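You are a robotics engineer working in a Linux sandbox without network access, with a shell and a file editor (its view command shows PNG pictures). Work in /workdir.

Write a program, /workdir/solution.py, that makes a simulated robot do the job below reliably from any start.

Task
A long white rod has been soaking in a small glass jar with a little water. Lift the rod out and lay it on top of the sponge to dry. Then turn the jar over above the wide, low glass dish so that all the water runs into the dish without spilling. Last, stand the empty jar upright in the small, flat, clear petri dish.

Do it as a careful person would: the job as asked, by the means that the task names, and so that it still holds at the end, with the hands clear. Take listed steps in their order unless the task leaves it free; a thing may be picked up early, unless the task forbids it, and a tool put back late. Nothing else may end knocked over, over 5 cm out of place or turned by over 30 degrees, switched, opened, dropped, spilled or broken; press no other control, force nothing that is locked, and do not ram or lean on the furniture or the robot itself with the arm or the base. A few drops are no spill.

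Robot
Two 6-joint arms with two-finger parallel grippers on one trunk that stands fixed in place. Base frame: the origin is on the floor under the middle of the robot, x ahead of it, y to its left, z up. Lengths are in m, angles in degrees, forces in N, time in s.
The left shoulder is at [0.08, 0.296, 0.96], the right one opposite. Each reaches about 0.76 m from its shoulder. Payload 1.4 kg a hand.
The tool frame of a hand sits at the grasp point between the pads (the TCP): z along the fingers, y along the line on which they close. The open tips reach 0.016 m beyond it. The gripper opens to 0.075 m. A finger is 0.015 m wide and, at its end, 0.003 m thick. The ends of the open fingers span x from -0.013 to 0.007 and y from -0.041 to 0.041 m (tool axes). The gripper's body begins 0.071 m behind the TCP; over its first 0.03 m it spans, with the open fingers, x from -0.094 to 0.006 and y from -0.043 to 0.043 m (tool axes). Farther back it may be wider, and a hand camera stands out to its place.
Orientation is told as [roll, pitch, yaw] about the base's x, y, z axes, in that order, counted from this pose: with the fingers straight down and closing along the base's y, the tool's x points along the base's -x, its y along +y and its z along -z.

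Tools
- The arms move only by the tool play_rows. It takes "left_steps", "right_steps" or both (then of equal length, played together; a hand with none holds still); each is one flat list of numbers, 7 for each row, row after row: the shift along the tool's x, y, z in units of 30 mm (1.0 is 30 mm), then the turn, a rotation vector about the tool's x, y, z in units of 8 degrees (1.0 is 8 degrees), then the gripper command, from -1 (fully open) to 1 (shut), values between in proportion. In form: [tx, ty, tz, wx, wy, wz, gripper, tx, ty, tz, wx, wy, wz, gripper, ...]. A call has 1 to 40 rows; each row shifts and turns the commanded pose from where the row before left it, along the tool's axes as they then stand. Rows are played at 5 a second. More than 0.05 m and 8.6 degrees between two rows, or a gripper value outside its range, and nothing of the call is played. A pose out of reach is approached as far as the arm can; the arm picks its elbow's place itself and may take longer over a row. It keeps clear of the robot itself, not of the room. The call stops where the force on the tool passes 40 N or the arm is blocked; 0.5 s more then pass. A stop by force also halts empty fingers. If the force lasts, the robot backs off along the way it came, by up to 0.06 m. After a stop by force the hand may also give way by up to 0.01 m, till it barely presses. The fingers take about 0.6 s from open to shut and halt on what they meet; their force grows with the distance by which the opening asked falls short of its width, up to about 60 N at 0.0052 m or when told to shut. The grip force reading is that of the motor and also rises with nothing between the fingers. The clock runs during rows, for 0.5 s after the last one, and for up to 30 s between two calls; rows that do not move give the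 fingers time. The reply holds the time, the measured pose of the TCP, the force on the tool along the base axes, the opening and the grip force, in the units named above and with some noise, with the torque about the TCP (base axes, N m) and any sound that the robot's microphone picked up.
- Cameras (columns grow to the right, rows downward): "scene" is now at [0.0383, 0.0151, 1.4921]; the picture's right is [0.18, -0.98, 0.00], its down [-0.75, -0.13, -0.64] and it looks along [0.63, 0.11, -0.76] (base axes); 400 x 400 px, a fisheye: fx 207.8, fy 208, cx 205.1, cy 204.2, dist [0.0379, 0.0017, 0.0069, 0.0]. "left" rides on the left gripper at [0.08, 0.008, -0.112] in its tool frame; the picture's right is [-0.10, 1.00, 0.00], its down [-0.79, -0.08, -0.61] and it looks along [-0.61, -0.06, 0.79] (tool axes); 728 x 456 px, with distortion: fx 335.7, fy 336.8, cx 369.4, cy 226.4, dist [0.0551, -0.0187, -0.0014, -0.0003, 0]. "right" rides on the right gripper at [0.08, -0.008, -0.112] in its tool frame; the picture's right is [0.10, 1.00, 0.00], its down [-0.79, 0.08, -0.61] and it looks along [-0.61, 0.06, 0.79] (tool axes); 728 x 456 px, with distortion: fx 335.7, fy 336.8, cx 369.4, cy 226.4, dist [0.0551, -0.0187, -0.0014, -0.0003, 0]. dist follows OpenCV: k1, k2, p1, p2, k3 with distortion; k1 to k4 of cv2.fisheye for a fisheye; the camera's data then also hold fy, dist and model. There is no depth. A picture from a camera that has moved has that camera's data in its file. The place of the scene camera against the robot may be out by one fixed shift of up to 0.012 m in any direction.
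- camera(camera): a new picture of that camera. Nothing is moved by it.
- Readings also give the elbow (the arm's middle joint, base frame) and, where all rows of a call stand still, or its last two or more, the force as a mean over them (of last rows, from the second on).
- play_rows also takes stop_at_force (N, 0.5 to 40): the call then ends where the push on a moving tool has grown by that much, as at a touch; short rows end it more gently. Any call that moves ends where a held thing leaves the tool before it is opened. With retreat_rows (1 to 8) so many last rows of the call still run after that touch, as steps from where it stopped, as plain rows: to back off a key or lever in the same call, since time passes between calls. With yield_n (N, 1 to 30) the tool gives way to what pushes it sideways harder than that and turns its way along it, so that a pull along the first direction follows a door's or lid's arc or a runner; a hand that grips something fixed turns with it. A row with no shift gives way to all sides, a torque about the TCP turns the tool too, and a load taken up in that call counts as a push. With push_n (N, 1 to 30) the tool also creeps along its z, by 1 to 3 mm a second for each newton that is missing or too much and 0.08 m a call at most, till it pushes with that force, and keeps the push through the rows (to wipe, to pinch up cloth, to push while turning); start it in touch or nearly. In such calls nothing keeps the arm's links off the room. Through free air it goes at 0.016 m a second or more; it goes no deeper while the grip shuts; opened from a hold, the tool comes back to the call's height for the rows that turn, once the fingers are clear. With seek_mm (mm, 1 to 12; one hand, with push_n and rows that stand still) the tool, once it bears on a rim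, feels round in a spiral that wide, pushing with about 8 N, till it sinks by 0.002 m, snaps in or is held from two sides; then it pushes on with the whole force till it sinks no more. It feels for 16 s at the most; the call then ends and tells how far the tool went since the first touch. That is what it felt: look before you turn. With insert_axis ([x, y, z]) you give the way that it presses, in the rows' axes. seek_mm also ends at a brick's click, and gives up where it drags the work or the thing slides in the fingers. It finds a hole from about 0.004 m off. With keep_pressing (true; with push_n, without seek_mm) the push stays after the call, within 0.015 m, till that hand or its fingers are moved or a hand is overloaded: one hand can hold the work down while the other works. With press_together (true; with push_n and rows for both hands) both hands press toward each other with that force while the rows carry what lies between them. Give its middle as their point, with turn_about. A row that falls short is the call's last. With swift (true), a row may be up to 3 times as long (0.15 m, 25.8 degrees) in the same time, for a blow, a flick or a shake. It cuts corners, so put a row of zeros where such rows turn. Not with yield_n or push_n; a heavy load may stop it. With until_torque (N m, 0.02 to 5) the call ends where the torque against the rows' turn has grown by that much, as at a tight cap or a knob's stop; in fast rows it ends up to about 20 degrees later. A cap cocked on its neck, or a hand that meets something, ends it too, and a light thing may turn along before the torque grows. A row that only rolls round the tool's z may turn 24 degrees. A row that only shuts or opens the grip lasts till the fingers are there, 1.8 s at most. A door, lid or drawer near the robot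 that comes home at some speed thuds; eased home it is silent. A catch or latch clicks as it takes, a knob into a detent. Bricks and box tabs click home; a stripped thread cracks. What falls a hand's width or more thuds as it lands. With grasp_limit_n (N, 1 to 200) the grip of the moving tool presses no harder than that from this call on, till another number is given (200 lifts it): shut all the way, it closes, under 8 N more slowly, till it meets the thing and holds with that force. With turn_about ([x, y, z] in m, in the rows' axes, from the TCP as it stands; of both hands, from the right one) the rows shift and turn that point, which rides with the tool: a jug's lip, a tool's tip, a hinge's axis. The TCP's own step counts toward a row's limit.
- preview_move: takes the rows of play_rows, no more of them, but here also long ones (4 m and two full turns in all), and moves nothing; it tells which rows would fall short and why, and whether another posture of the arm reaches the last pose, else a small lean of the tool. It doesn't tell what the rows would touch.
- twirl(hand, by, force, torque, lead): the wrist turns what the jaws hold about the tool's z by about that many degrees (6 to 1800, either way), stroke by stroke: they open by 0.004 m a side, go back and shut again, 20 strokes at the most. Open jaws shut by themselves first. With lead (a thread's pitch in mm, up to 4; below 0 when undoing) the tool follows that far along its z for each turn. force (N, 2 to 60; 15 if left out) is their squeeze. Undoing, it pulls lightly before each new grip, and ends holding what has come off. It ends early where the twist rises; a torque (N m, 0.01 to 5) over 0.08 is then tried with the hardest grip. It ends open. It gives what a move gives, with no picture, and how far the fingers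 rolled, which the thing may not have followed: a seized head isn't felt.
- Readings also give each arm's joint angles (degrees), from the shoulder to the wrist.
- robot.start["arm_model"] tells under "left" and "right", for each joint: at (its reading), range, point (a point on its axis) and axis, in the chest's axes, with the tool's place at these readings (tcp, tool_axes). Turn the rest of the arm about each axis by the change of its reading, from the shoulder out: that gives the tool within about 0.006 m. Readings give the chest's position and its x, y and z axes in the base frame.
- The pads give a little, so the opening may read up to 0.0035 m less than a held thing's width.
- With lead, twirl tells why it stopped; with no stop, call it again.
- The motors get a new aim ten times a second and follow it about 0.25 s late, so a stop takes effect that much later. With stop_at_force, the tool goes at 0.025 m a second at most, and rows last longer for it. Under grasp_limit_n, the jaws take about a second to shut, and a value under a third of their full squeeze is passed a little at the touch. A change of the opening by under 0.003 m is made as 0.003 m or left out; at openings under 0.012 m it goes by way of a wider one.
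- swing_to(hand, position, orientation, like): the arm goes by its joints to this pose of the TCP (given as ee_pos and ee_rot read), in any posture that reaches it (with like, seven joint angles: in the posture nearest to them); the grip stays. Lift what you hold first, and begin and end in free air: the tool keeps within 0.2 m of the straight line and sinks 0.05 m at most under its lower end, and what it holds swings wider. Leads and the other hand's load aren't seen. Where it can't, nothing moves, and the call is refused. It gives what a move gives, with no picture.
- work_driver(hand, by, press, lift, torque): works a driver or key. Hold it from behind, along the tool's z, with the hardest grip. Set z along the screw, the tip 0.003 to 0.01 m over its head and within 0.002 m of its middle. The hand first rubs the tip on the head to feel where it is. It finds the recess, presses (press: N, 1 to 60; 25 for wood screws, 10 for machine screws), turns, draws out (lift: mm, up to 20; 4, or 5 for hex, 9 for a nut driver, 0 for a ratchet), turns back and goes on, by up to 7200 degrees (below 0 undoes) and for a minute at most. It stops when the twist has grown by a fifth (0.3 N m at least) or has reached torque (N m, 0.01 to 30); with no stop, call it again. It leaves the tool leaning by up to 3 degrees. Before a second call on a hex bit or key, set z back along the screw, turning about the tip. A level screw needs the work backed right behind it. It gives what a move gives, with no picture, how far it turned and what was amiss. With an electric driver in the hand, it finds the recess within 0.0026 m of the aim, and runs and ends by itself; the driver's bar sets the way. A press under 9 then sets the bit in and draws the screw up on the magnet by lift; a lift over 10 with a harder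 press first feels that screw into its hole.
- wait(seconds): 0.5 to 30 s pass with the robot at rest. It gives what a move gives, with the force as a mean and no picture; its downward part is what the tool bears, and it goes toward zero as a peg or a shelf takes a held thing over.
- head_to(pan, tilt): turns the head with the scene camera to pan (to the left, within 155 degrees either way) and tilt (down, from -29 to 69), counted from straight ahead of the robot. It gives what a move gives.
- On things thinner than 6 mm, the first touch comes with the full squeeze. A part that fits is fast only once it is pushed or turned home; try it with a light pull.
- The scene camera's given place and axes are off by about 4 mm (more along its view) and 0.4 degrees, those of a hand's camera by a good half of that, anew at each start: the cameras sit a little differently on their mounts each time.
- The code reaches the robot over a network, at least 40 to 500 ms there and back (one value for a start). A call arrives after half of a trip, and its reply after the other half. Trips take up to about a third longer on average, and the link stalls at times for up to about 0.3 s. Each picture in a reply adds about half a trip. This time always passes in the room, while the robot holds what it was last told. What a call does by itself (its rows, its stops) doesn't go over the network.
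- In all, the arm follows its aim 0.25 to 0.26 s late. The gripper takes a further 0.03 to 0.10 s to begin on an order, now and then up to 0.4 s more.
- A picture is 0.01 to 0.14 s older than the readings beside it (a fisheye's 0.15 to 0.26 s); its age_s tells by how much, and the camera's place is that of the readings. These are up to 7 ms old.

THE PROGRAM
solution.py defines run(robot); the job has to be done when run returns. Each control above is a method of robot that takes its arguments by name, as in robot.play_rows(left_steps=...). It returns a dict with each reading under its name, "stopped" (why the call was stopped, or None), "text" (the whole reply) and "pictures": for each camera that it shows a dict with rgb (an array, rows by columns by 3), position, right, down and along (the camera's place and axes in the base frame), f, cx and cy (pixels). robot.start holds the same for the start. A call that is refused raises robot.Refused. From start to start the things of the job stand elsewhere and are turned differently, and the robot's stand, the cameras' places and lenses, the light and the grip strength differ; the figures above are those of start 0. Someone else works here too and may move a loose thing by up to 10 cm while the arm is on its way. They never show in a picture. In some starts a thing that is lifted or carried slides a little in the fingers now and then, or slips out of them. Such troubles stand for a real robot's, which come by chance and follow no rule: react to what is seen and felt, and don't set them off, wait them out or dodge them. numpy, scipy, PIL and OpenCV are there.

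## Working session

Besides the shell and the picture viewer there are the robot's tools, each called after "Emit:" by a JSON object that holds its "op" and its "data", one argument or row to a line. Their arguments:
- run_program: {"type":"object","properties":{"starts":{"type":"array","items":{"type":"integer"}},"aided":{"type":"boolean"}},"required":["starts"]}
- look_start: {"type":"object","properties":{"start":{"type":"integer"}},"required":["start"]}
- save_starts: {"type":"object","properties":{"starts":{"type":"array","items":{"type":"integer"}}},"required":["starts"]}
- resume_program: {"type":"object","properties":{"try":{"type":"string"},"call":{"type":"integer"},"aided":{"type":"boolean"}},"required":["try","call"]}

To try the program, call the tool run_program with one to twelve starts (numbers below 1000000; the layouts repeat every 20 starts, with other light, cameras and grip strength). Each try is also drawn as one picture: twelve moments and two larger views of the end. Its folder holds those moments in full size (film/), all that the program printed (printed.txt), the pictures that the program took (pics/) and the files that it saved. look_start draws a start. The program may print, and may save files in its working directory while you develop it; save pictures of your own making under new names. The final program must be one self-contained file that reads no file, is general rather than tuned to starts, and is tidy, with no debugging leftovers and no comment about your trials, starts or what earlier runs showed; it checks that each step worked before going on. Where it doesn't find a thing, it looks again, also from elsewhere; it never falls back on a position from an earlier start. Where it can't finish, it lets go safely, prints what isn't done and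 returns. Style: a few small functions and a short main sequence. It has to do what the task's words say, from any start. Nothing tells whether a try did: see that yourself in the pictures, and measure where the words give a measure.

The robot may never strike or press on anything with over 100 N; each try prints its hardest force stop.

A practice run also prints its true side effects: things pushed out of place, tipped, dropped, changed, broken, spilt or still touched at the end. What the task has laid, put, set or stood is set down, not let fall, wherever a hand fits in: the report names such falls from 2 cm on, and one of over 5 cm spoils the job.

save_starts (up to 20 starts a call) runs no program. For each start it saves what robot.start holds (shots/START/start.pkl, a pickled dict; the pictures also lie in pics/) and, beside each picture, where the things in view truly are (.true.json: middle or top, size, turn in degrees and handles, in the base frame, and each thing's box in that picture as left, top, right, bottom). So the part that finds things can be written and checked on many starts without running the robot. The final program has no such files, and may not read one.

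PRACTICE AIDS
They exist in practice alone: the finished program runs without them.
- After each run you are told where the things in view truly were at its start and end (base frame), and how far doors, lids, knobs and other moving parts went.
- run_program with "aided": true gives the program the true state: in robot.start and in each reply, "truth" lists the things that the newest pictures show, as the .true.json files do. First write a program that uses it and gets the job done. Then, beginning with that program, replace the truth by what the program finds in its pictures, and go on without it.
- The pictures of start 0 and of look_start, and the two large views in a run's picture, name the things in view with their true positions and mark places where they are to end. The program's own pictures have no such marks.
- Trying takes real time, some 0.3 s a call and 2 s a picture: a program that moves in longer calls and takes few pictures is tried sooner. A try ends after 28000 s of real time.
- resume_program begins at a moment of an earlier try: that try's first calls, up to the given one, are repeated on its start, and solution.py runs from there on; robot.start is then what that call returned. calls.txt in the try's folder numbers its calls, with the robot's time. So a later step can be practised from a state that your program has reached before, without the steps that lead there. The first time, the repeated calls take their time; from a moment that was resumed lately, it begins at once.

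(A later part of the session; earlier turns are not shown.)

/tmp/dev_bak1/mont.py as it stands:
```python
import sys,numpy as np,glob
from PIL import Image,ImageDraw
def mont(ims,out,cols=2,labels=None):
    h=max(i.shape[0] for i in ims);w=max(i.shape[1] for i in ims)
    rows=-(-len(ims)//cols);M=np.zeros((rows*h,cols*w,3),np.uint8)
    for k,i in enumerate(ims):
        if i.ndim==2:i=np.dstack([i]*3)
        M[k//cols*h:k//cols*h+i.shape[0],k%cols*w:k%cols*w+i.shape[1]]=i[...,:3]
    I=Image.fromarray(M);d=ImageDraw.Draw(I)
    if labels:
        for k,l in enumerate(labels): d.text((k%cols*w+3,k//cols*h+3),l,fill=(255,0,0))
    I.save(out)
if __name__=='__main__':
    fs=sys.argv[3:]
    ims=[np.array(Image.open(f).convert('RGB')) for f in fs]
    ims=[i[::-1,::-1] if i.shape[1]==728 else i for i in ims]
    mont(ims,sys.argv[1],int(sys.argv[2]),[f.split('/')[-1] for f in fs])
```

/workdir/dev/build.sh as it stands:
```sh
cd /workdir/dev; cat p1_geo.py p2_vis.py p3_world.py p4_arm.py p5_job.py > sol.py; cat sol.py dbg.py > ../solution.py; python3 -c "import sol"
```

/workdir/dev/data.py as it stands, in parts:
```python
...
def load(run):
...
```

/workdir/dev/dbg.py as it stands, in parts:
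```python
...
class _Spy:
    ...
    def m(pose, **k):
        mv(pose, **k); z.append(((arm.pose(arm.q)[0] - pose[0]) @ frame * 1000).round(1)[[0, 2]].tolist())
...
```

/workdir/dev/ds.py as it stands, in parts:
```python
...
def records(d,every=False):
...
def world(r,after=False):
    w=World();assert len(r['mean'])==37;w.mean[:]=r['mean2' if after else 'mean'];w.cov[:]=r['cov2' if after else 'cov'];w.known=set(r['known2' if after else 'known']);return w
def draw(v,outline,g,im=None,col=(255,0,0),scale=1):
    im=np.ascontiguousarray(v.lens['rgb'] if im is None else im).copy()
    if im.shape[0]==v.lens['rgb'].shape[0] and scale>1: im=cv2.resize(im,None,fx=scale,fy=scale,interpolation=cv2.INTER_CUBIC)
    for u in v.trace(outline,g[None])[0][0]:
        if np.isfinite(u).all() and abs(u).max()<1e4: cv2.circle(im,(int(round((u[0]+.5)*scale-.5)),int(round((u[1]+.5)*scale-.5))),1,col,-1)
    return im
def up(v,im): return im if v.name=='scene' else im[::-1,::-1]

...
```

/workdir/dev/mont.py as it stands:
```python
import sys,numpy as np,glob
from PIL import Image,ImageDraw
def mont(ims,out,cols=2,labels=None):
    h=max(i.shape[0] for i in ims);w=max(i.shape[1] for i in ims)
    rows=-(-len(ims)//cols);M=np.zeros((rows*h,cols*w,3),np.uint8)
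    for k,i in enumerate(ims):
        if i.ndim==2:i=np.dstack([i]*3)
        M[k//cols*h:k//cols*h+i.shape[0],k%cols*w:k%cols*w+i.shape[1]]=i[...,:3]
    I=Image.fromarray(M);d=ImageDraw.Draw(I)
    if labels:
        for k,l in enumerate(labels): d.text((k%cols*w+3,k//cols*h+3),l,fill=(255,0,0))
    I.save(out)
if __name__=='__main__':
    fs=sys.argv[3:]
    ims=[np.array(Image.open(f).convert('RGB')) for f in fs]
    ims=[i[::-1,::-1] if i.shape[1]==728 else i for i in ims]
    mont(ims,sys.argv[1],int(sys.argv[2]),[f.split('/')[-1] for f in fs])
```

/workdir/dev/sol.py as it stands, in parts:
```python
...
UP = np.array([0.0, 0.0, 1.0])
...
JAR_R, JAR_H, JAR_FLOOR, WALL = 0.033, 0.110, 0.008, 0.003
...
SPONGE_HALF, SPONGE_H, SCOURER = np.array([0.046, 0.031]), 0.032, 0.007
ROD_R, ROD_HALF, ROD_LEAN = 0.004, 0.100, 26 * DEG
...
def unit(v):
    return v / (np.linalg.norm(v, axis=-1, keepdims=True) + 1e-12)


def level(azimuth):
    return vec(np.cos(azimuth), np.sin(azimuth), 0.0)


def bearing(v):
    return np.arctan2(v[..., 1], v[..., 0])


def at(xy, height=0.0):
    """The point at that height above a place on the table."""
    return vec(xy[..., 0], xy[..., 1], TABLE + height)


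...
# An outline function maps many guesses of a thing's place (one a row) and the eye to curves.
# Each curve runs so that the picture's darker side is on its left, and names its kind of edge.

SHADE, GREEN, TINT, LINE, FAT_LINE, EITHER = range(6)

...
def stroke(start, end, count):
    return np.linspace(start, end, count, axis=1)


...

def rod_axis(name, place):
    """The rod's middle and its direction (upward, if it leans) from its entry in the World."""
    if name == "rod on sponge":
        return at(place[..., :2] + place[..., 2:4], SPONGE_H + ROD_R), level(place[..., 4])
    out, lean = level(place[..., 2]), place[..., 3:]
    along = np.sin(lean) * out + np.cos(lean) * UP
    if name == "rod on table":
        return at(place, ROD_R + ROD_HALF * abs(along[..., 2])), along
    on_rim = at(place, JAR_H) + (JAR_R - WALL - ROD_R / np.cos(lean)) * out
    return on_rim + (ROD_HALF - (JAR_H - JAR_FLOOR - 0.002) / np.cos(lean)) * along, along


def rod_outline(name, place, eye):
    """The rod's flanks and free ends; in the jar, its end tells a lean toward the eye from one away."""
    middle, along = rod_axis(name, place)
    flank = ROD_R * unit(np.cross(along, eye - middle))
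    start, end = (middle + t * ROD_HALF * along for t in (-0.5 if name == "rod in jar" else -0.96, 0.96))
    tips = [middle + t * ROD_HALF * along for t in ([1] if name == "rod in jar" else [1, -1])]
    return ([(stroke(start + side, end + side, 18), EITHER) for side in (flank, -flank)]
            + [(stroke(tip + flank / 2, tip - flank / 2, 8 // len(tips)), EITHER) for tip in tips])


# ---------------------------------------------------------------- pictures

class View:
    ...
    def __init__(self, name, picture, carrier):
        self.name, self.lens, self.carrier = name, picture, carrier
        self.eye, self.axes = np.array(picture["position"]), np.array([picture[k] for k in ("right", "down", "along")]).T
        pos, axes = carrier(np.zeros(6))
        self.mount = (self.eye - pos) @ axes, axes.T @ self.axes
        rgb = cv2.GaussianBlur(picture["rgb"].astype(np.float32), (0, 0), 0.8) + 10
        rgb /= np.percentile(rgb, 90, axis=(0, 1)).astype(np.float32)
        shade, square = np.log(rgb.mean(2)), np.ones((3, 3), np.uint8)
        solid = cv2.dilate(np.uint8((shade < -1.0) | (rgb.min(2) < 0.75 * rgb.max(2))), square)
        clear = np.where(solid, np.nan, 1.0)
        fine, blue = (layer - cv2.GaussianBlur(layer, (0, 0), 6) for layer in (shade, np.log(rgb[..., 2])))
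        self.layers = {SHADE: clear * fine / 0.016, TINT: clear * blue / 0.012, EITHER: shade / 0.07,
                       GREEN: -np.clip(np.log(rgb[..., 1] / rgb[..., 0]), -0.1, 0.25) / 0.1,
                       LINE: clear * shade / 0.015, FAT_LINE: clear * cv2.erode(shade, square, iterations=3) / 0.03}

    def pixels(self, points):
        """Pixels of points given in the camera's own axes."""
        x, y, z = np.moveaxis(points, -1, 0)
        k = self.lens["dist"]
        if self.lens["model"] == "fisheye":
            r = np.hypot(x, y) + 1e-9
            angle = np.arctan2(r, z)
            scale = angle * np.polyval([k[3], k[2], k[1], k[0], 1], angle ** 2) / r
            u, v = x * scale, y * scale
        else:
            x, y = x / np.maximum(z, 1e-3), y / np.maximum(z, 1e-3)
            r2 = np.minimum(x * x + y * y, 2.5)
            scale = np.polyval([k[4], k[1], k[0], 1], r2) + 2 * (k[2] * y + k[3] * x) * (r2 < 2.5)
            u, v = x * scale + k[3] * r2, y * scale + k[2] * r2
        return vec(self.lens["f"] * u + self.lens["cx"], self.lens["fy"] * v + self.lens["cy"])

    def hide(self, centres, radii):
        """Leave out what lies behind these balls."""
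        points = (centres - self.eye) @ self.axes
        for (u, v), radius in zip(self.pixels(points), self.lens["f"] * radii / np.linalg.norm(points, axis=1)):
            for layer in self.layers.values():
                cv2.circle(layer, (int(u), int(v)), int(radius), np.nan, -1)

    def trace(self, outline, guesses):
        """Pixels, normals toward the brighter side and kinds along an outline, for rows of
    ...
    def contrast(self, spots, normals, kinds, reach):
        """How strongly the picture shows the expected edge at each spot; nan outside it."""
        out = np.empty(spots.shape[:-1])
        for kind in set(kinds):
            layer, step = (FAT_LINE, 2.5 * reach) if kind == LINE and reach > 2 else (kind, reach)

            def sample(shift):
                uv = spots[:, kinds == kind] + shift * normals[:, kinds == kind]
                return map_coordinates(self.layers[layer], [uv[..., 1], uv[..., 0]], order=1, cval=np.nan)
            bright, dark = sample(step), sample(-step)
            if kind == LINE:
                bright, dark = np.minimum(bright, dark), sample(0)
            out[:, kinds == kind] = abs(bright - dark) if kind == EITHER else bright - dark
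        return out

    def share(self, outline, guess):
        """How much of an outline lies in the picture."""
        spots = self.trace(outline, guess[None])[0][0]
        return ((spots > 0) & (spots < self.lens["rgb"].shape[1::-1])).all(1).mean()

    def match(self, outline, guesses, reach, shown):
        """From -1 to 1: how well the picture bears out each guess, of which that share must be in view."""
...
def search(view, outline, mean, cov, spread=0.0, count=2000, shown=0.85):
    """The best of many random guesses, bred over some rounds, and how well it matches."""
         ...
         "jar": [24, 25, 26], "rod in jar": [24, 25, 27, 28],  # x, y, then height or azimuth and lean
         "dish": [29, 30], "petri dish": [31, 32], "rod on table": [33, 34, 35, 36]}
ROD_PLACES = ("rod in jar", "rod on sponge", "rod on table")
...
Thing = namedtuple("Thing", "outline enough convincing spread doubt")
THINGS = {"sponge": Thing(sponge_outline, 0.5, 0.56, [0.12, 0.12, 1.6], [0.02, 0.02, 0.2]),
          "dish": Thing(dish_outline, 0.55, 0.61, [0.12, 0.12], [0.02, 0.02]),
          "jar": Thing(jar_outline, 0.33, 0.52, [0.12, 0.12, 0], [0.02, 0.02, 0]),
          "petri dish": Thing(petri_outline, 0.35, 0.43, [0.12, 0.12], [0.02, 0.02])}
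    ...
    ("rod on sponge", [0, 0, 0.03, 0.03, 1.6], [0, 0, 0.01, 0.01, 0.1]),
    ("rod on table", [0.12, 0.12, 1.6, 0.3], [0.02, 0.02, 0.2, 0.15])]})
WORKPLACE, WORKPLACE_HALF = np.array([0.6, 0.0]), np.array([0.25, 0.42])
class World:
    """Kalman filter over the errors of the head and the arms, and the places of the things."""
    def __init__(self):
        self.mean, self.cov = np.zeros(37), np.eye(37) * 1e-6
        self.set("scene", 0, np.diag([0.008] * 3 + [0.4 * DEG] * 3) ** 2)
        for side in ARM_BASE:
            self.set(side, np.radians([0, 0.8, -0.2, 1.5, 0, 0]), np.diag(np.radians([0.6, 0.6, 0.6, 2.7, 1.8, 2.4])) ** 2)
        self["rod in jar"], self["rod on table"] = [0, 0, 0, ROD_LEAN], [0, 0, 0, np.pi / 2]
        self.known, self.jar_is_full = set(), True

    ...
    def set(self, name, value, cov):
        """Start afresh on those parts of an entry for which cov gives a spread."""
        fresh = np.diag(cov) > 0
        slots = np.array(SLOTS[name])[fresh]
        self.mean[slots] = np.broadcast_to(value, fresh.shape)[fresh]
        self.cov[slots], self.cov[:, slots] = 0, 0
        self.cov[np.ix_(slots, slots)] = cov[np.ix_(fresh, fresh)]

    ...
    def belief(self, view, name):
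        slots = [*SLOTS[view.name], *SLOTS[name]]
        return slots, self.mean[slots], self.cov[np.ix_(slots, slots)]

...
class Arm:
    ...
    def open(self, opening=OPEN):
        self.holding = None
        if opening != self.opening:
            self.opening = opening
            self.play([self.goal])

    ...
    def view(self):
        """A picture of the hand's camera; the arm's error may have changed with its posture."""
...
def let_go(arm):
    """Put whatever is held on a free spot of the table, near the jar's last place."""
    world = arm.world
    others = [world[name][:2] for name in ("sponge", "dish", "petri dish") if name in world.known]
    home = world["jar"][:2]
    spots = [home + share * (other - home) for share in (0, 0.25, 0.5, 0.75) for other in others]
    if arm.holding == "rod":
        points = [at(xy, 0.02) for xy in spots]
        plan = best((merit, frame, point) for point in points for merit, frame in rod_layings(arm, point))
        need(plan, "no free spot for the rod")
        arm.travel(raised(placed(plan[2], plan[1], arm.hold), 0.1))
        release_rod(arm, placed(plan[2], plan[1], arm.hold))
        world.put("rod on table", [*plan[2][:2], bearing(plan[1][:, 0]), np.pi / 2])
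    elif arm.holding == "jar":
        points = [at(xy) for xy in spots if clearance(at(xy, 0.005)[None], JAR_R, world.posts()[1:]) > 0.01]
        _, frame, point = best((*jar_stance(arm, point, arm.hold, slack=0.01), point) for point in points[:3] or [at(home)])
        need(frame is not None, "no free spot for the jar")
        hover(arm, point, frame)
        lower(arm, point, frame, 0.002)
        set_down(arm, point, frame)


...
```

View /tmp/a.png

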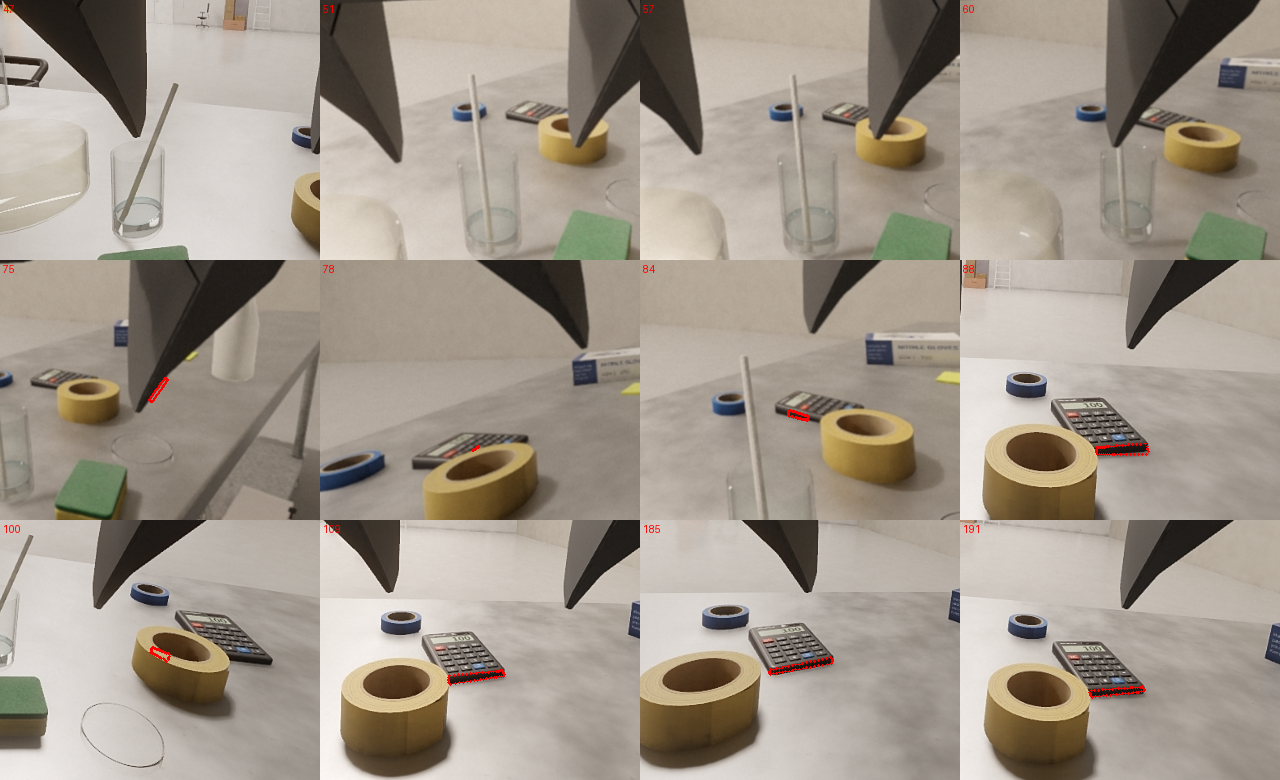

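```bash
cd /workdir/dev; cat > ed.py <<'EOF'
def sub(f, a, b, n=1):
    s = open(f).read(); assert s.count(a) >= 1, (f, a); assert n is None or s.count(a) == n, (f, a, s.count(a)); open(f, 'w').write(s.replace(a, b))
def between(f, a, b, new):
    s = open(f).read(); i = s.index(a); j = s.index(b, i) if b else len(s); open(f, 'w').write(s[:i] + new + s[j:])
EOF
python3 - <<'EOF'
from ed import *
f='p2_vis.py'
sub(f,"Each curve runs so that the picture's darker side is on its left, and names its kind of edge.","Each curve runs so that its darker side, or the rod, is on its left, and names its kind of edge.")
sub(f,'SHADE, GREEN, TINT, LINE, FAT_LINE, EITHER = range(6)','SHADE, GREEN, TINT, LINE, FAT_LINE, EITHER, WHITE = range(7)')
between(f,'def rod_axis','# ---------------------------------------------------------------- pictures','''def rod_axis(name, place):
    """The rod's middle and its direction (upward, if it leans) from its entry in the World."""
    if name == "rod on table":
        return at(place, ROD_R), level(place[..., 2])
    if name == "rod on sponge":
        return at(place[..., :2] + place[..., 2:4], SPONGE_H + ROD_R), level(place[..., 4])
    out, lean = level(place[..., 2]), place[..., 3:]
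    along = np.sin(lean) * out + np.cos(lean) * UP
    on_rim = at(place, JAR_H) + (JAR_R - WALL - ROD_R / np.cos(lean)) * out
    return on_rim + (ROD_HALF - (JAR_H - JAR_FLOOR - 0.002) / np.cos(lean)) * along, along


def rod_outline(name, place, eye):
    """The rod's flanks and free ends; in the jar, its end tells a lean toward the eye from one away."""
    middle, along = rod_axis(name, place)
    flank, half = ROD_R * unit(np.cross(along, eye - middle)), ROD_HALF * along
    ends = [1] if name == "rod in jar" else [1, -1]
    start, end = middle - (0.5 if name == "rod in jar" else 0.96) * half, middle + 0.96 * half
    return [(stroke(start + flank, end + flank, 18), EITHER), (stroke(end - flank, start - flank, 18), EITHER)] + [
        (stroke(middle + k * (half + flank / 2), middle + k * (half - flank / 2), 8 // len(ends)), EITHER) for k in ends]


''')
between(f,'        solid = cv2.dilate','    def pixels','''        solid = np.uint8((shade < -1.0) | (rgb.min(2) < 0.75 * rgb.max(2)))
        clear, white = (np.where(spread(solid, square), np.nan, 1.0) for spread in (cv2.dilate, cv2.erode))
        fine, blue = (layer - cv2.GaussianBlur(layer, (0, 0), 6) for layer in (shade, np.log(rgb[..., 2])))
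        self.layers = {SHADE: clear * fine / 0.016, TINT: clear * blue / 0.012,
                       GREEN: -np.clip(np.log(rgb[..., 1] / rgb[..., 0]), -0.1, 0.25) / 0.1,
                       LINE: clear * shade / 0.015, FAT_LINE: clear * cv2.erode(shade, square, iterations=3) / 0.03,
                       EITHER: shade / RS, WHITE: white * shade / RS}

''')
between(f,'        for kind in set(kinds):','    def share','''        for kind in set(kinds):
            def sample(layer, shift):
                uv = spots[:, kinds == kind] + shift * normals[:, kinds == kind]
                return map_coordinates(self.layers[layer], [uv[..., 1], uv[..., 0]], order=1, cval=np.nan)
            if kind == LINE:
                layer, step = (FAT_LINE, 2.5 * reach) if reach > 2 else (LINE, reach)
                edge = np.minimum(sample(layer, step), sample(layer, -step)) - sample(layer, 0)
            elif kind == EITHER:
                edge = abs(sample(EITHER, reach) - sample(WHITE, -reach))
            else:
                edge = sample(kind, reach) - sample(kind, -reach)
            out[:, kinds == kind] = edge
        return out

''')
sub(f,'SHADE, GREEN, TINT, LINE, FAT_LINE, EITHER, WHITE = range(7)','SHADE, GREEN, TINT, LINE, FAT_LINE, EITHER, WHITE = range(7)\nRS = 0.07')
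f='p3_world.py'
sub(f,'"rod on table": [33, 34, 35, 36]','"rod on table": [33, 34, 35]')
sub(f,'[0.12, 0.12, 1.6, 0.3], [0.02, 0.02, 0.2, 0.15]','[0.12, 0.12, 1.6], [0.02, 0.02, 0.2]')
sub(f,'np.zeros(37), np.eye(37)','np.zeros(36), np.eye(36)')
sub(f,'self["rod in jar"], self["rod on table"] = [0, 0, 0, ROD_LEAN], [0, 0, 0, np.pi / 2]','self["rod in jar"] = 0, 0, 0, ROD_LEAN')
sub('p5_job.py','[*plan[2][:2], bearing(plan[1][:, 0]), np.pi / 2]','[*plan[2][:2], bearing(plan[1][:, 0])]')
sub('ds.py',"w=World();assert len(r['mean'])==37;w.mean[:]=r['mean2' if after else 'mean'];w.cov[:]=r['cov2' if after else 'cov']","w=World();assert len(r['mean'])>=36;w.mean[:]=r['mean2' if after else 'mean'][:36];w.cov[:]=r['cov2' if after else 'cov'][:36,:36]")
EOF
sh build.sh
cat > ev4.py <<'EOF'
import sys,glob,os
from ds import *
import sol
rng=np.random.default_rng(1);out=[]
for d in sys.argv[2:]:
    for r in records(d):
        if r['cam']=='scene' or any(h[0]=='rod' for h in r['holds'].values()): continue
        t=r['T']['rod'];truth='rod in jar' if t['centre'][2]>.95 else 'rod on sponge'
        if not ({'find_rod','take_rod'}&set(r['stack'])) or rng.random()>(1 if r['cam']=='left' else .5): continue
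        w=world(r,True);w0=world(r);w0.mean[:]=w.mean
        if d.endswith('032_start23') and r['n']>72: continue
        row=[d[8:],r['n'],r['cam'],truth,'take_rod' in r['stack']]
        for rs in (.07,.035):
            sol.RS=rs;v=view(r);sc=[]
            for name in (truth,*[n for n in ROD_PLACES if n!=truth]):
                th=THINGS[name];_,m,c=w0.belief(v,name);sp=th.spread;cnt=10000
                if name=='rod on table':
                    m[6:8]=WORKPLACE;sp=[*WORKPLACE_HALF,1.6];cnt=40000
                    mid,al=rod_axis(truth,w[truth]);v.hide(mid+np.linspace(-.1,.1,30)[:,None]*al,.012)
                if name==truth: sc.append(search(v,th.outline,m,c,shown=.7)[1])
                sc.append(search(v,th.outline,m,c,sp,cnt)[1])
            row.append(np.round(sc,2))
        print(*row,flush=True)
EOF
(timeout 500 python3 ev4.py x ../runs/032_start23 ../runs/032_start17 ../runs/032_start3 ../runs/032_start22 > /tmp/o1.txt & timeout 500 python3 ev4.py x ../runs/031_start{5,8,10,17,3} > /tmp/o2.txt; wait); cat /tmp/o1.txt /tmp/o2.txt | sed 's/_start/./; s/rod //; s/False//'
```

```text
032.23 25 right in jar True [ 0.77  0.64 -0.    0.36] [ 0.8   0.66 -0.    0.48]
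032.23 32 right in jar True [0.75 0.64 0.07 0.36] [0.8  0.7  0.11 0.54]
032.23 35 right in jar True [0.95 0.94 0.39 0.8 ] [0.96 0.96 0.47 0.85]
032.23 47 right in jar  [0.95 0.96 0.33 0.78] [0.97 0.98 0.44 0.83]
032.23 51 left in jar  [0.66 0.66 0.4  0.75] [0.77 0.8  0.5  0.95]
032.23 54 left in jar  [0.56 0.64 0.36 0.74] [0.66 0.75 0.47 0.83]
032.23 57 left in jar  [0.58 0.65 0.33 0.77] [0.65 0.75 0.43 0.82]
032.23 60 left in jar  [0.4  0.55 0.32 0.79] [0.47 0.63 0.38 0.85]
032.23 63 left in jar  [0.39 0.64 0.39 0.88] [0.45 0.69 0.46 0.91]
032.23 66 left in jar  [0.71 0.8  0.37 0.7 ] [0.79 0.89 0.51 0.76]
032.23 69 left in jar  [0.69 0.74 0.39 0.91] [0.77 0.81 0.47 0.88]
032.23 72 left in jar  [0.54 0.65 0.4  0.78] [0.63 0.74 0.5  0.82]
032.17 32 right in jar  [0.95 0.95 0.41 0.68] [0.97 0.97 0.46 0.77]
032.17 37 right in jar True [ 0.68  0.59 -0.    0.36] [ 0.7   0.62 -0.    0.55]
032.17 40 right in jar True [0.95 0.95 0.38 0.68] [0.97 0.97 0.47 0.75]
032.17 60 right in jar  [0.95 0.95 0.43 0.71] [0.97 0.97 0.51 0.8 ]
032.17 64 left in jar  [0.7  0.72 0.29 0.83] [0.81 0.8  0.37 0.9 ]
032.17 68 right in jar  [0.95 0.95 0.44 0.81] [0.97 0.97 0.49 0.8 ]
032.17 72 left in jar  [0.68 0.72 0.4  0.92] [0.77 0.81 0.48 0.88]
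032.17 80 left in jar  [0.69 0.74 0.35 0.83] [0.77 0.83 0.48 0.82]
032.17 84 right in jar  [0.95 0.95 0.45 0.83] [0.97 0.97 0.49 0.78]
032.17 88 left in jar  [0.7  0.74 0.36 0.79] [0.8  0.84 0.42 0.87]
032.3 28 right in jar True [0.95 0.95 0.39 0.75] [0.96 0.96 0.41 0.87]
032.3 33 right in jar True [0.76 0.67 0.12 0.37] [0.77 0.69 0.14 0.55]
032.3 64 right on sponge  [0.9  0.88 0.06 0.89] [0.92 0.91 0.14 0.9 ]
032.22 20 right in jar  [0.96 0.96 0.31 0.87] [0.98 0.97 0.35 0.88]
032.22 161 right on sponge  [0.84 0.83 0.36 0.82] [0.87 0.88 0.57 0.79]
031.5 25 right in jar True [ 0.82  0.65 -0.    0.38] [ 0.78  0.68 -0.    0.4 ]
031.5 48 right on sponge  [0.88 0.87 0.5  0.87] [0.93 0.91 0.63 0.91]
031.5 111 right on sponge  [0.86 0.86 0.31 0.83] [0.9  0.91 0.38 0.88]
031.8 26 right in jar  [0.94 0.94 0.48 0.67] [0.96 0.96 0.59 0.77]
031.8 31 right in jar True [ 0.8   0.65 -0.    0.31] [ 0.84  0.69 -0.    0.33]
031.10 20 right in jar  [0.96 0.96 0.25 0.81] [0.97 0.97 0.34 0.87]
031.10 25 right in jar True [ 0.79  0.67 -0.    0.48] [ 0.81  0.7  -0.    0.54]
031.10 28 right in jar True [ 0.8   0.66 -0.    0.3 ] [ 0.81  0.7  -0.    0.32]
031.10 50 right on sponge  [0.9  0.89 0.55 0.84] [0.93 0.93 0.67 0.94]
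031.10 107 right on sponge  [0.84 0.87 0.18 0.81] [0.88 0.9  0.24 0.87]
031.17 38 right in jar  [0.94 0.94 0.39 0.81] [0.96 0.96 0.41 0.76]
031.17 41 right in jar  [0.95 0.95 0.44 0.68] [0.97 0.97 0.47 0.77]
031.17 47 right in jar True [ 0.73  0.62 -0.    0.3 ] [ 0.73  0.65 -0.    0.29]
031.17 74 right on sponge  [0.85 0.85 0.06 0.88] [0.89 0.87 0.13 0.91]
031.17 200 left on sponge  [0.83 0.82 0.52 0.81] [0.86 0.85 0.55 0.87]
031.3 29 right in jar True [ 0.74  0.62 -0.    0.19] [ 0.76  0.64 -0.    0.26]
031.3 49 right on sponge  [0.86 0.83 0.54 0.89] [0.9  0.87 0.63 0.9 ]
```

```bash
cd /workdir/dev; cat > /tmp/x.py <<'EOF'
import sys; sys.path.insert(0,'/workdir/dev')
from ds import *
from mont import mont
import sol; sol.RS=.05
ims=[];lab=[]
for d,ns in (('032_start23',(35,47,51,63,69)),('032_start17',(32,68,72)),('031_start5',(48,111)),('031_start10',(20,50))):
  for r in records('/workdir/runs/'+d):
      if r['n'] in ns:
        t=r['T']['rod'];truth='rod in jar' if t['centre'][2]>.95 else 'rod on sponge'
        w=world(r,True);v=view(r);name='rod on table';th=THINGS[name];_,m,c=w.belief(v,name)
        m[6:8]=WORKPLACE;mid,al=rod_axis(truth,w[truth]);v.hide(mid+np.linspace(-.1,.1,30)[:,None]*al,.012)
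        g,s=search(v,th.outline,m,c,[*WORKPLACE_HALF,1.6],40000)
        u=v.trace(th.outline,g[None])[0][0];c=np.clip(u.mean(0),[160,130],[728-160,456-130]).astype(int)
        im=draw(v,th.outline,g)[c[1]-130:c[1]+130,c[0]-160:c[0]+160];ims.append(up(v,im));lab.append('%d %.2f %s'%(r['n'],s,g[6:].round(2)))
mont(ims,'/tmp/a.png',4,lab)
EOF
python3 /tmp/x.py
```

```text
(no output)
```

View /tmp/a.png

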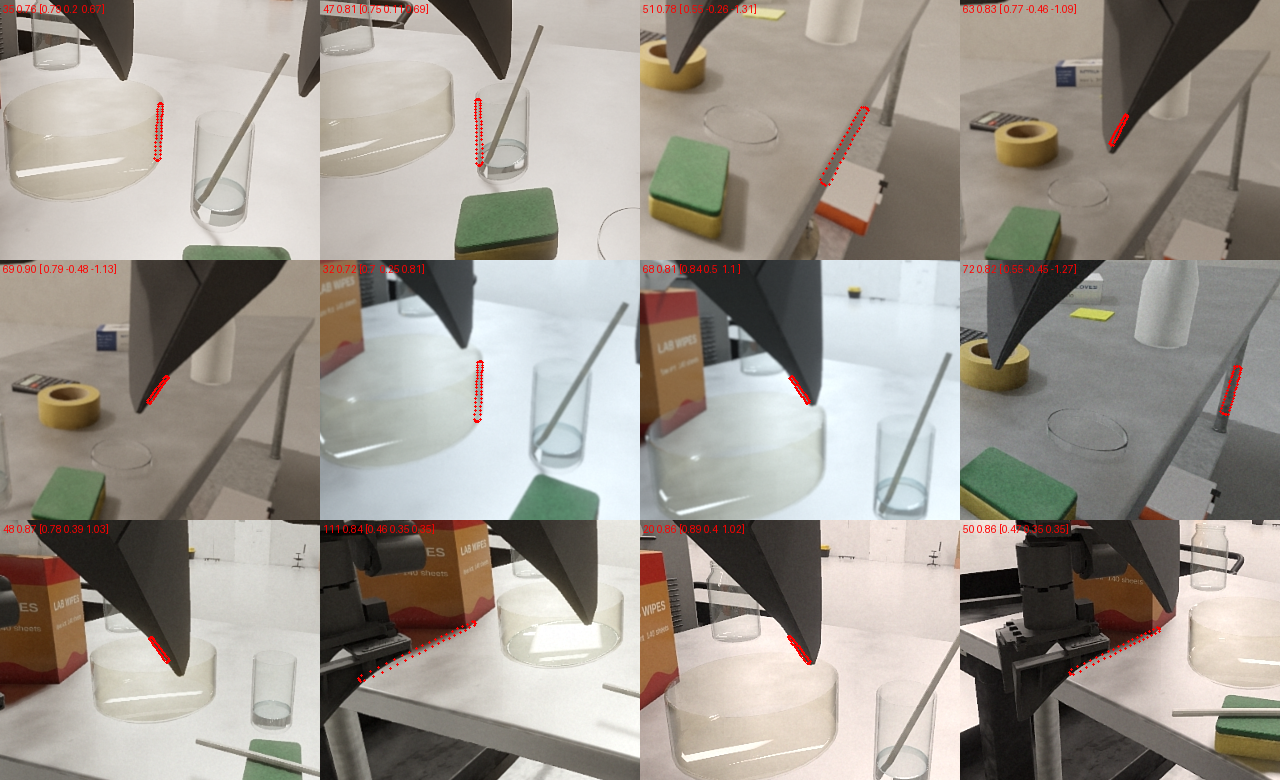

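```bash
cd /workdir/dev; cat > sc.py <<'EOF'
import sys,re,collections,numpy as np
np.set_printoptions(precision=2,suppress=True,linewidth=170)
S=collections.defaultdict(list)
TARGET={'take_rod':'rod in jar','lay_rod':'sponge','take_jar':'jar','stand_jar':'petri dish'}
for d in sys.argv[1:]:
    st=''
    for l in open(d+'/dbg.txt'):
        if l.startswith('=='): st=l.split()[-1].split('>')[-1]
        m=re.match(r'\s+loc (\d+) (\w+) (.*?) (OK|--|JUMP) \[(.*?)\]',l)
        if m and m[2]!='scene' and TARGET.get(st)==m[3]: S[st,m[2]].append(float(m[5].split(',')[0]))
        m=re.match(r'\s+gauge \d+ \[(.*?)\]',l)
        if m: S['gauge',st].append(float(m[1]))
for k,v in sorted(S.items()): print(k,len(v),np.sort(v)[:14],np.median(v))
EOF
python3 sc.py ../runs/03[012]_*
```

```text
('gauge', 'pour') 6 [0.41 0.41 0.46 0.61 0.63 0.68] 0.535
('gauge', 'stand_jar') 24 [0.4  0.45 0.45 0.45 0.46 0.48 0.48 0.49 0.5  0.51 0.52 0.53 0.53 0.53] 0.53
('gauge', 'take_jar') 27 [0.44 0.45 0.46 0.46 0.47 0.47 0.49 0.51 0.52 0.53 0.54 0.58 0.61 0.61] 0.61
('lay_rod', 'right') 30 [0.39 0.48 0.5  0.6  0.62 0.67 0.7  0.73 0.73 0.75 0.78 0.81 0.81 0.83] 0.835
('stand_jar', 'left') 1 [0.75] 0.75
('stand_jar', 'right') 24 [-0.   -0.   -0.   -0.    0.33  0.36  0.46  0.51  0.56  0.57  0.6   0.61  0.62  0.67] 0.615
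('take_jar', 'left') 10 [0.58 0.65 0.67 0.67 0.74 0.75 0.76 0.78 0.8  0.83] 0.745
('take_jar', 'right') 45 [0.26 0.4  0.46 0.5  0.53 0.53 0.54 0.56 0.61 0.63 0.66 0.7  0.71 0.71] 0.74
('take_rod', 'right') 34 [0.21 0.21 0.22 0.23 0.24 0.26 0.26 0.26 0.68 0.7  0.71 0.71 0.72 0.72] 0.73
```

```bash
cd /workdir/dev; cat > tl.py <<'EOF'
import sys,re
for d in sys.argv[1:]:
    st='';last='';out=[]
    for l in open(d+'/dbg.txt'):
        if l.startswith('=='): st=l.split()[-1]
        m=re.match(r'\s+~ (\d+)\s+rod jar (\[.*\]) tilt (\S+)',l)
        if m: last=m[3]
        m=re.match(r'\s+gauge (\d+) \[(.*?)\].*hold (\[.*?\]) pitch (\S+) roll (\S+)',l)
        if m: out.append('%s%s:%s z%s p%s r%s T%s'%(st.split('>')[-1][:4],m[1],m[2],m[3].split()[-1][:-1] or m[3].split()[-2],m[4],m[5],last))
        if st.endswith('set_down') and l.startswith('=='): out.append('set T'+last)
    print(d[8:],' | '.join(out))
EOF
python3 tl.py ../runs/03[012]_* | cut -c1-330
```

```text
030_start10 take62:0.77 z64. p34.4 r-0.3 T | pour71:0.61 z63.7 p34.6 r-0.1 T4 | stan80:0.63 z64.2 p34.6 r-0.1 T19 | stan87:0.72 z64.1 p34.0 r-0.3 T1 | set T1
030_start17 take75:0.62 z74.4 p29.5 r0.0 T | pour93:0.41 z77. p33.9 r0.7 T0 | stan102:0.49 z75.6 p29.8 r0.0 T22 | stan107:0.52 z75.7 p30.5 r-0.1 T1 | set T1
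030_start2 take64:0.78 z61.5 p37.0 r0.2 T0 | pour73:0.41 z58.4 p35.2 r0.2 T8 | set T14 | take132:0.63 z91.3 p25.8 r-0.0 T0 | set T0 | take157:0.63 z91.3 p25.6 r-0.0 T1 | set T0 | take182:0.62 z91.3 p25.2 r-0.2 T0 | stan188:0.56 z91.3 p25.4 r-0.2 T26 | stan201:0.63 z91.3 p30.6 r0.2 T5 | set T1
030_start3 take65:0.46 z66.5 p33.3 r0.2 T0 | pour80:0.68 z66.7 p34.6 r0.4 T4 | set T1 | take122:0.54 z97.3 p25.6 r-0.2 T0 | stan128:0.4 z97.3 p25.6 r-0.2 T27 | stan142:0.45 z97.3 p25.2 r0.1 T1 | set T0
030_start5 take61:0.73 z68.5 p39.9 r0.1 T | pour79:0.46 z74.6 p41.2 r-0.1 T13 | stan90:0.53 z75.1 p41.8 r0.1 T11 | stan97:0.66 z75.1 p41.1 r0.0 T1 | set T0
030_start8 take65:0.61 z68.7 p37.5 r0.1 T0 | pour83:0.63 z68.3 p37.2 r0.1 T6 | stan92:0.58 z67.8 p37.3 r0.2 T17 | stan97:0.53 z67.7 p37.5 r0.2 T0 | set T0 | take256:0.47 z59. p29.9 r1.0 T0 | stan262:0.46 z62.4 p30.6 r0.7 T19 | stan267:0.48 z70. p29.8 r0.9 T0 | set T1 | take297:0.49 z56.2 p35.2 r0.1 T0 | stan306:0.53 z60.9 p35.9 
031_start10 take63:0.8 z68.1 p36.0 r0.3 T0 | stan89:0.7 z67.7 p35.8 r0.3 T1 | set T1
031_start17 take93:0.44 z68.3 p27.1 r0.5 T | stan122:0.45 z69.3 p29.1 r1.2 T2 | set T3 | take166:0.46 z65.8 p29.7 r0.3 T0 | set T1
031_start2 take65:0.79 z62.1 p36.7 r0.4 T0 | set T4
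031_start3 take66:0.45 z61.6 p33.4 r-0.1 T0 | set T2 | take123:0.58 z83.1 p28.3 r-0.3 T0 | stan138:0.45 z83.2 p29.5 r0.0 T1 | set T2 | take188:0.52 z68.2 p37.0 r-0.5 T0 | stan205:0.51 z67.5 p36.0 r-0.1 T3 | set T2
031_start5 take63:0.81 z62.3 p40.8 r0.1 T | stan91:0.67 z57. p42.9 r0.2 T3 | set T1
031_start8 take64:0.61 z69.4 p37.1 r0.1 T0 | stan95:0.54 z68.3 p37.6 r-0.2 T2 | set T1
032_start17 
032_start2 take72:0.82 z64.1 p36.7 r0.5 T0 | set T7 | take132:0.47 z88.4 p23.5 r0.0 T0
032_start22 take71:0.81 z63.9 p35.1 r0.2 T | set T8 | take120:0.61 z94.3 p25.0 r0.0 T0 | stan140:0.62 z94.3 p26.9 r-0.0 T1 | set T0
032_start23 
032_start26 
032_start3 take86:0.51 z62.8 p34.0 r0.0 T0 | set T1 | take145:0.53 z94.2 p26.5 r0.0 T0 | stan158:0.48 z94.2 p26.5 r0.0 T1 | set T0
```

```bash
cd /workdir/dev; cat > /tmp/mk.py <<'EOF'
import pickle,numpy as np
st,L=pickle.load(open('/workdir/runs/032_start2/log.pkl','rb'))
for e in L[74:82]: print(e['n'],e['name'],len(e['args'].get('right_steps',[]))//7)
rows=sum([e['args']['right_steps'] for e in L[76:81] if e['name']=='play_rows'],[])
open('/workdir/solution.py','w').write('''
import numpy as np
from scipy.spatial.transform import Rotation as R
ROWS=np.array(%r).reshape(-1,7)
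def run(robot):
  for i in range(0,len(ROWS),8):
    r=robot.play_rows(right_steps=ROWS[i:i+8].ravel().tolist())
    s=robot.camera(camera='right')
    t=[t for t in s.get('truth',[]) if t['name']=='rod jar']
    A=R.from_euler('xyz',r['right_ee_rot'],degrees=True).as_matrix()@np.diag([-1,1,-1])
    print(i,r['right_contact_force'],r['right_joint angles'][3:],r['right_finger_gap'],[(x['centre'],x.get('tilt'),((x['centre']-np.array(r['right_ee_pos']))@A*1000).round().tolist()) for x in t])
'''%rows)
EOF
python3 /tmp/mk.py
```

```text
75 play_rows 26
76 camera 0
77 play_rows 23
78 play_rows 37
79 play_rows 22
80 wait 0
81 play_rows 36
82 play_rows 30
```

Emit:
{"op": "resume_program", "data": {
  "try": "032_start2",
  "call": 76,
  "aided": true
}}

```text
start 2: the program ran to its end; ended at 263 s after 30 calls; force stops 0; side effects: rod jar is still touched; picture: runs/036_start2/film.png
truly, at the start (base frame, m): white stirring rod middle [0.651, -0.029, 0.98], turned -45.0 degrees; sponge middle [0.583, -0.146, 0.896]; rod jar middle [0.636, -0.014, 0.935], turned -45.0 degrees; crystallising dish middle [0.583, 0.156, 0.922], turned -42.0 degrees; petri dish middle [0.728, -0.108, 0.887], turned 132.0 degrees; lab wipes box middle [0.545, 0.468, 1.051], turned -56.0 degrees; masking tape roll middle [0.771, -0.255, 0.904], turned -45.0 degrees
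truly, at the end (base frame, m): sponge middle [0.583, -0.146, 0.896]; rod jar middle [0.549, 0.098, 1.066], turned -31.0 degrees; crystallising dish middle [0.583, 0.156, 0.922], turned -42.0 degrees; lab wipes box middle [0.545, 0.468, 1.051], turned -56.0 degrees
0 [-1.1, 0.0, -2.9] [35.8, 32.2, 87.0, -17.6] 0.0624 [([0.569, 0.096, 1.051], 17, [21.0, 4.0, 2.0])]
8 [-10.2, -7.9, -6.1] [25.4, 27.7, 86.5, -45.0] 0.0624 [([0.621, 0.104, 1.056], 40, [25.0, 12.0, 7.0])]
16 [6.5, 5.5, -0.8] [25.9, 25.1, 86.6, -52.4] 0.0624 [([0.631, 0.105, 1.054], 46, [20.0, 9.0, 3.0])]
24 [-2.0, -3.2, -2.6] [31.1, 14.1, 86.7, -66.9] 0.0624 [([0.656, 0.115, 1.038], 60, [21.0, 8.0, 2.0])]
32 [13.0, 10.1, -1.1] [39.1, 5.6, 87.3, -82.5] 0.0624 [([0.664, 0.12, 1.023], 72, [20.0, 11.0, 3.0])]
40 [4.3, 2.6, -2.9] [46.1, 1.0, 88.0, -98.4] 0.0624 [([0.661, 0.123, 1.026], 84, [18.0, 12.0, 3.0])]
48 [8.4, 6.1, -1.1] [49.7, -2.6, 88.3, -112.2] 0.0623 [([0.656, 0.131, 1.053], 94, [13.0, 12.0, 5.0])]
56 [8.2, 6.7, 0.0] [57.2, -20.4, 88.9, -112.2] 0.0623 [([0.653, 0.133, 1.072], 102, [12.0, 10.0, 4.0])]
64 [-2.1, -0.4, -0.8] [60.0, -46.8, 65.5, -112.8] 0.0623 [([0.633, 0.145, 1.109], 120, [9.0, 10.0, 2.0])]
72 [0.4, 0.3, -2.8] [42.5, -57.2, 55.3, -111.1] 0.0623 [([0.621, 0.146, 1.141], 136, [9.0, 9.0, 1.0])]
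80 [1.9, 0.6, -4.3] [60.2, -38.2, 75.3, -112.5] 0.0623 [([0.645, 0.14, 1.088], 113, [10.0, 10.0, 0.0])]
88 [-11.7, -8.9, -4.2] [44.6, 2.0, 87.8, -95.7] 0.0623 [([0.655, 0.13, 1.037], 82, [11.0, 9.0, 3.0])]
96 [-6.0, -3.8, -5.9] [24.8, 26.0, 86.3, -51.8] 0.0623 [([0.628, 0.108, 1.063], 46, [16.0, 9.0, 2.0])]
104 [-5.5, -4.5, -6.9] [34.0, 35.8, 87.3, -8.1] 0.0623 [([0.558, 0.097, 1.06], 15, [19.0, 0.0, 2.0])]
112 [-1.1, -1.1, -2.4] [31.9, 38.8, 87.4, -2.7] 0.0623 [([0.549, 0.098, 1.066], 13, [17.0, -0.0, 2.0])]
```

```bash
cd /workdir/runs/036_start2/pics; ls *_right.png | tr '\n' ' '; python3 - <<'EOF'
import sys,glob; sys.path.insert(0,'/workdir/dev')
from mont import *
fs=sorted(glob.glob('*_right.png'))[-15:]
ims=[np.array(Image.open(f).convert('RGB'))[::-1,::-1][150:456,200:520] for f in fs]
ims=[ims[i] for i in (0,2,3,4,5,6,7,8,9,11,12,14)]
mont(ims,'/tmp/a.png',4,[str(i*8) for i in (0,2,3,4,5,6,7,8,9,11,12,14)])
EOF
```

```text
103_right.png 105_right.png 107_right.png 110_right.png 112_right.png 114_right.png 116_right.png 119_right.png 121_right.png 123_right.png 125_right.png 127_right.png 130_right.png 132_right.png 134_right.png 
```

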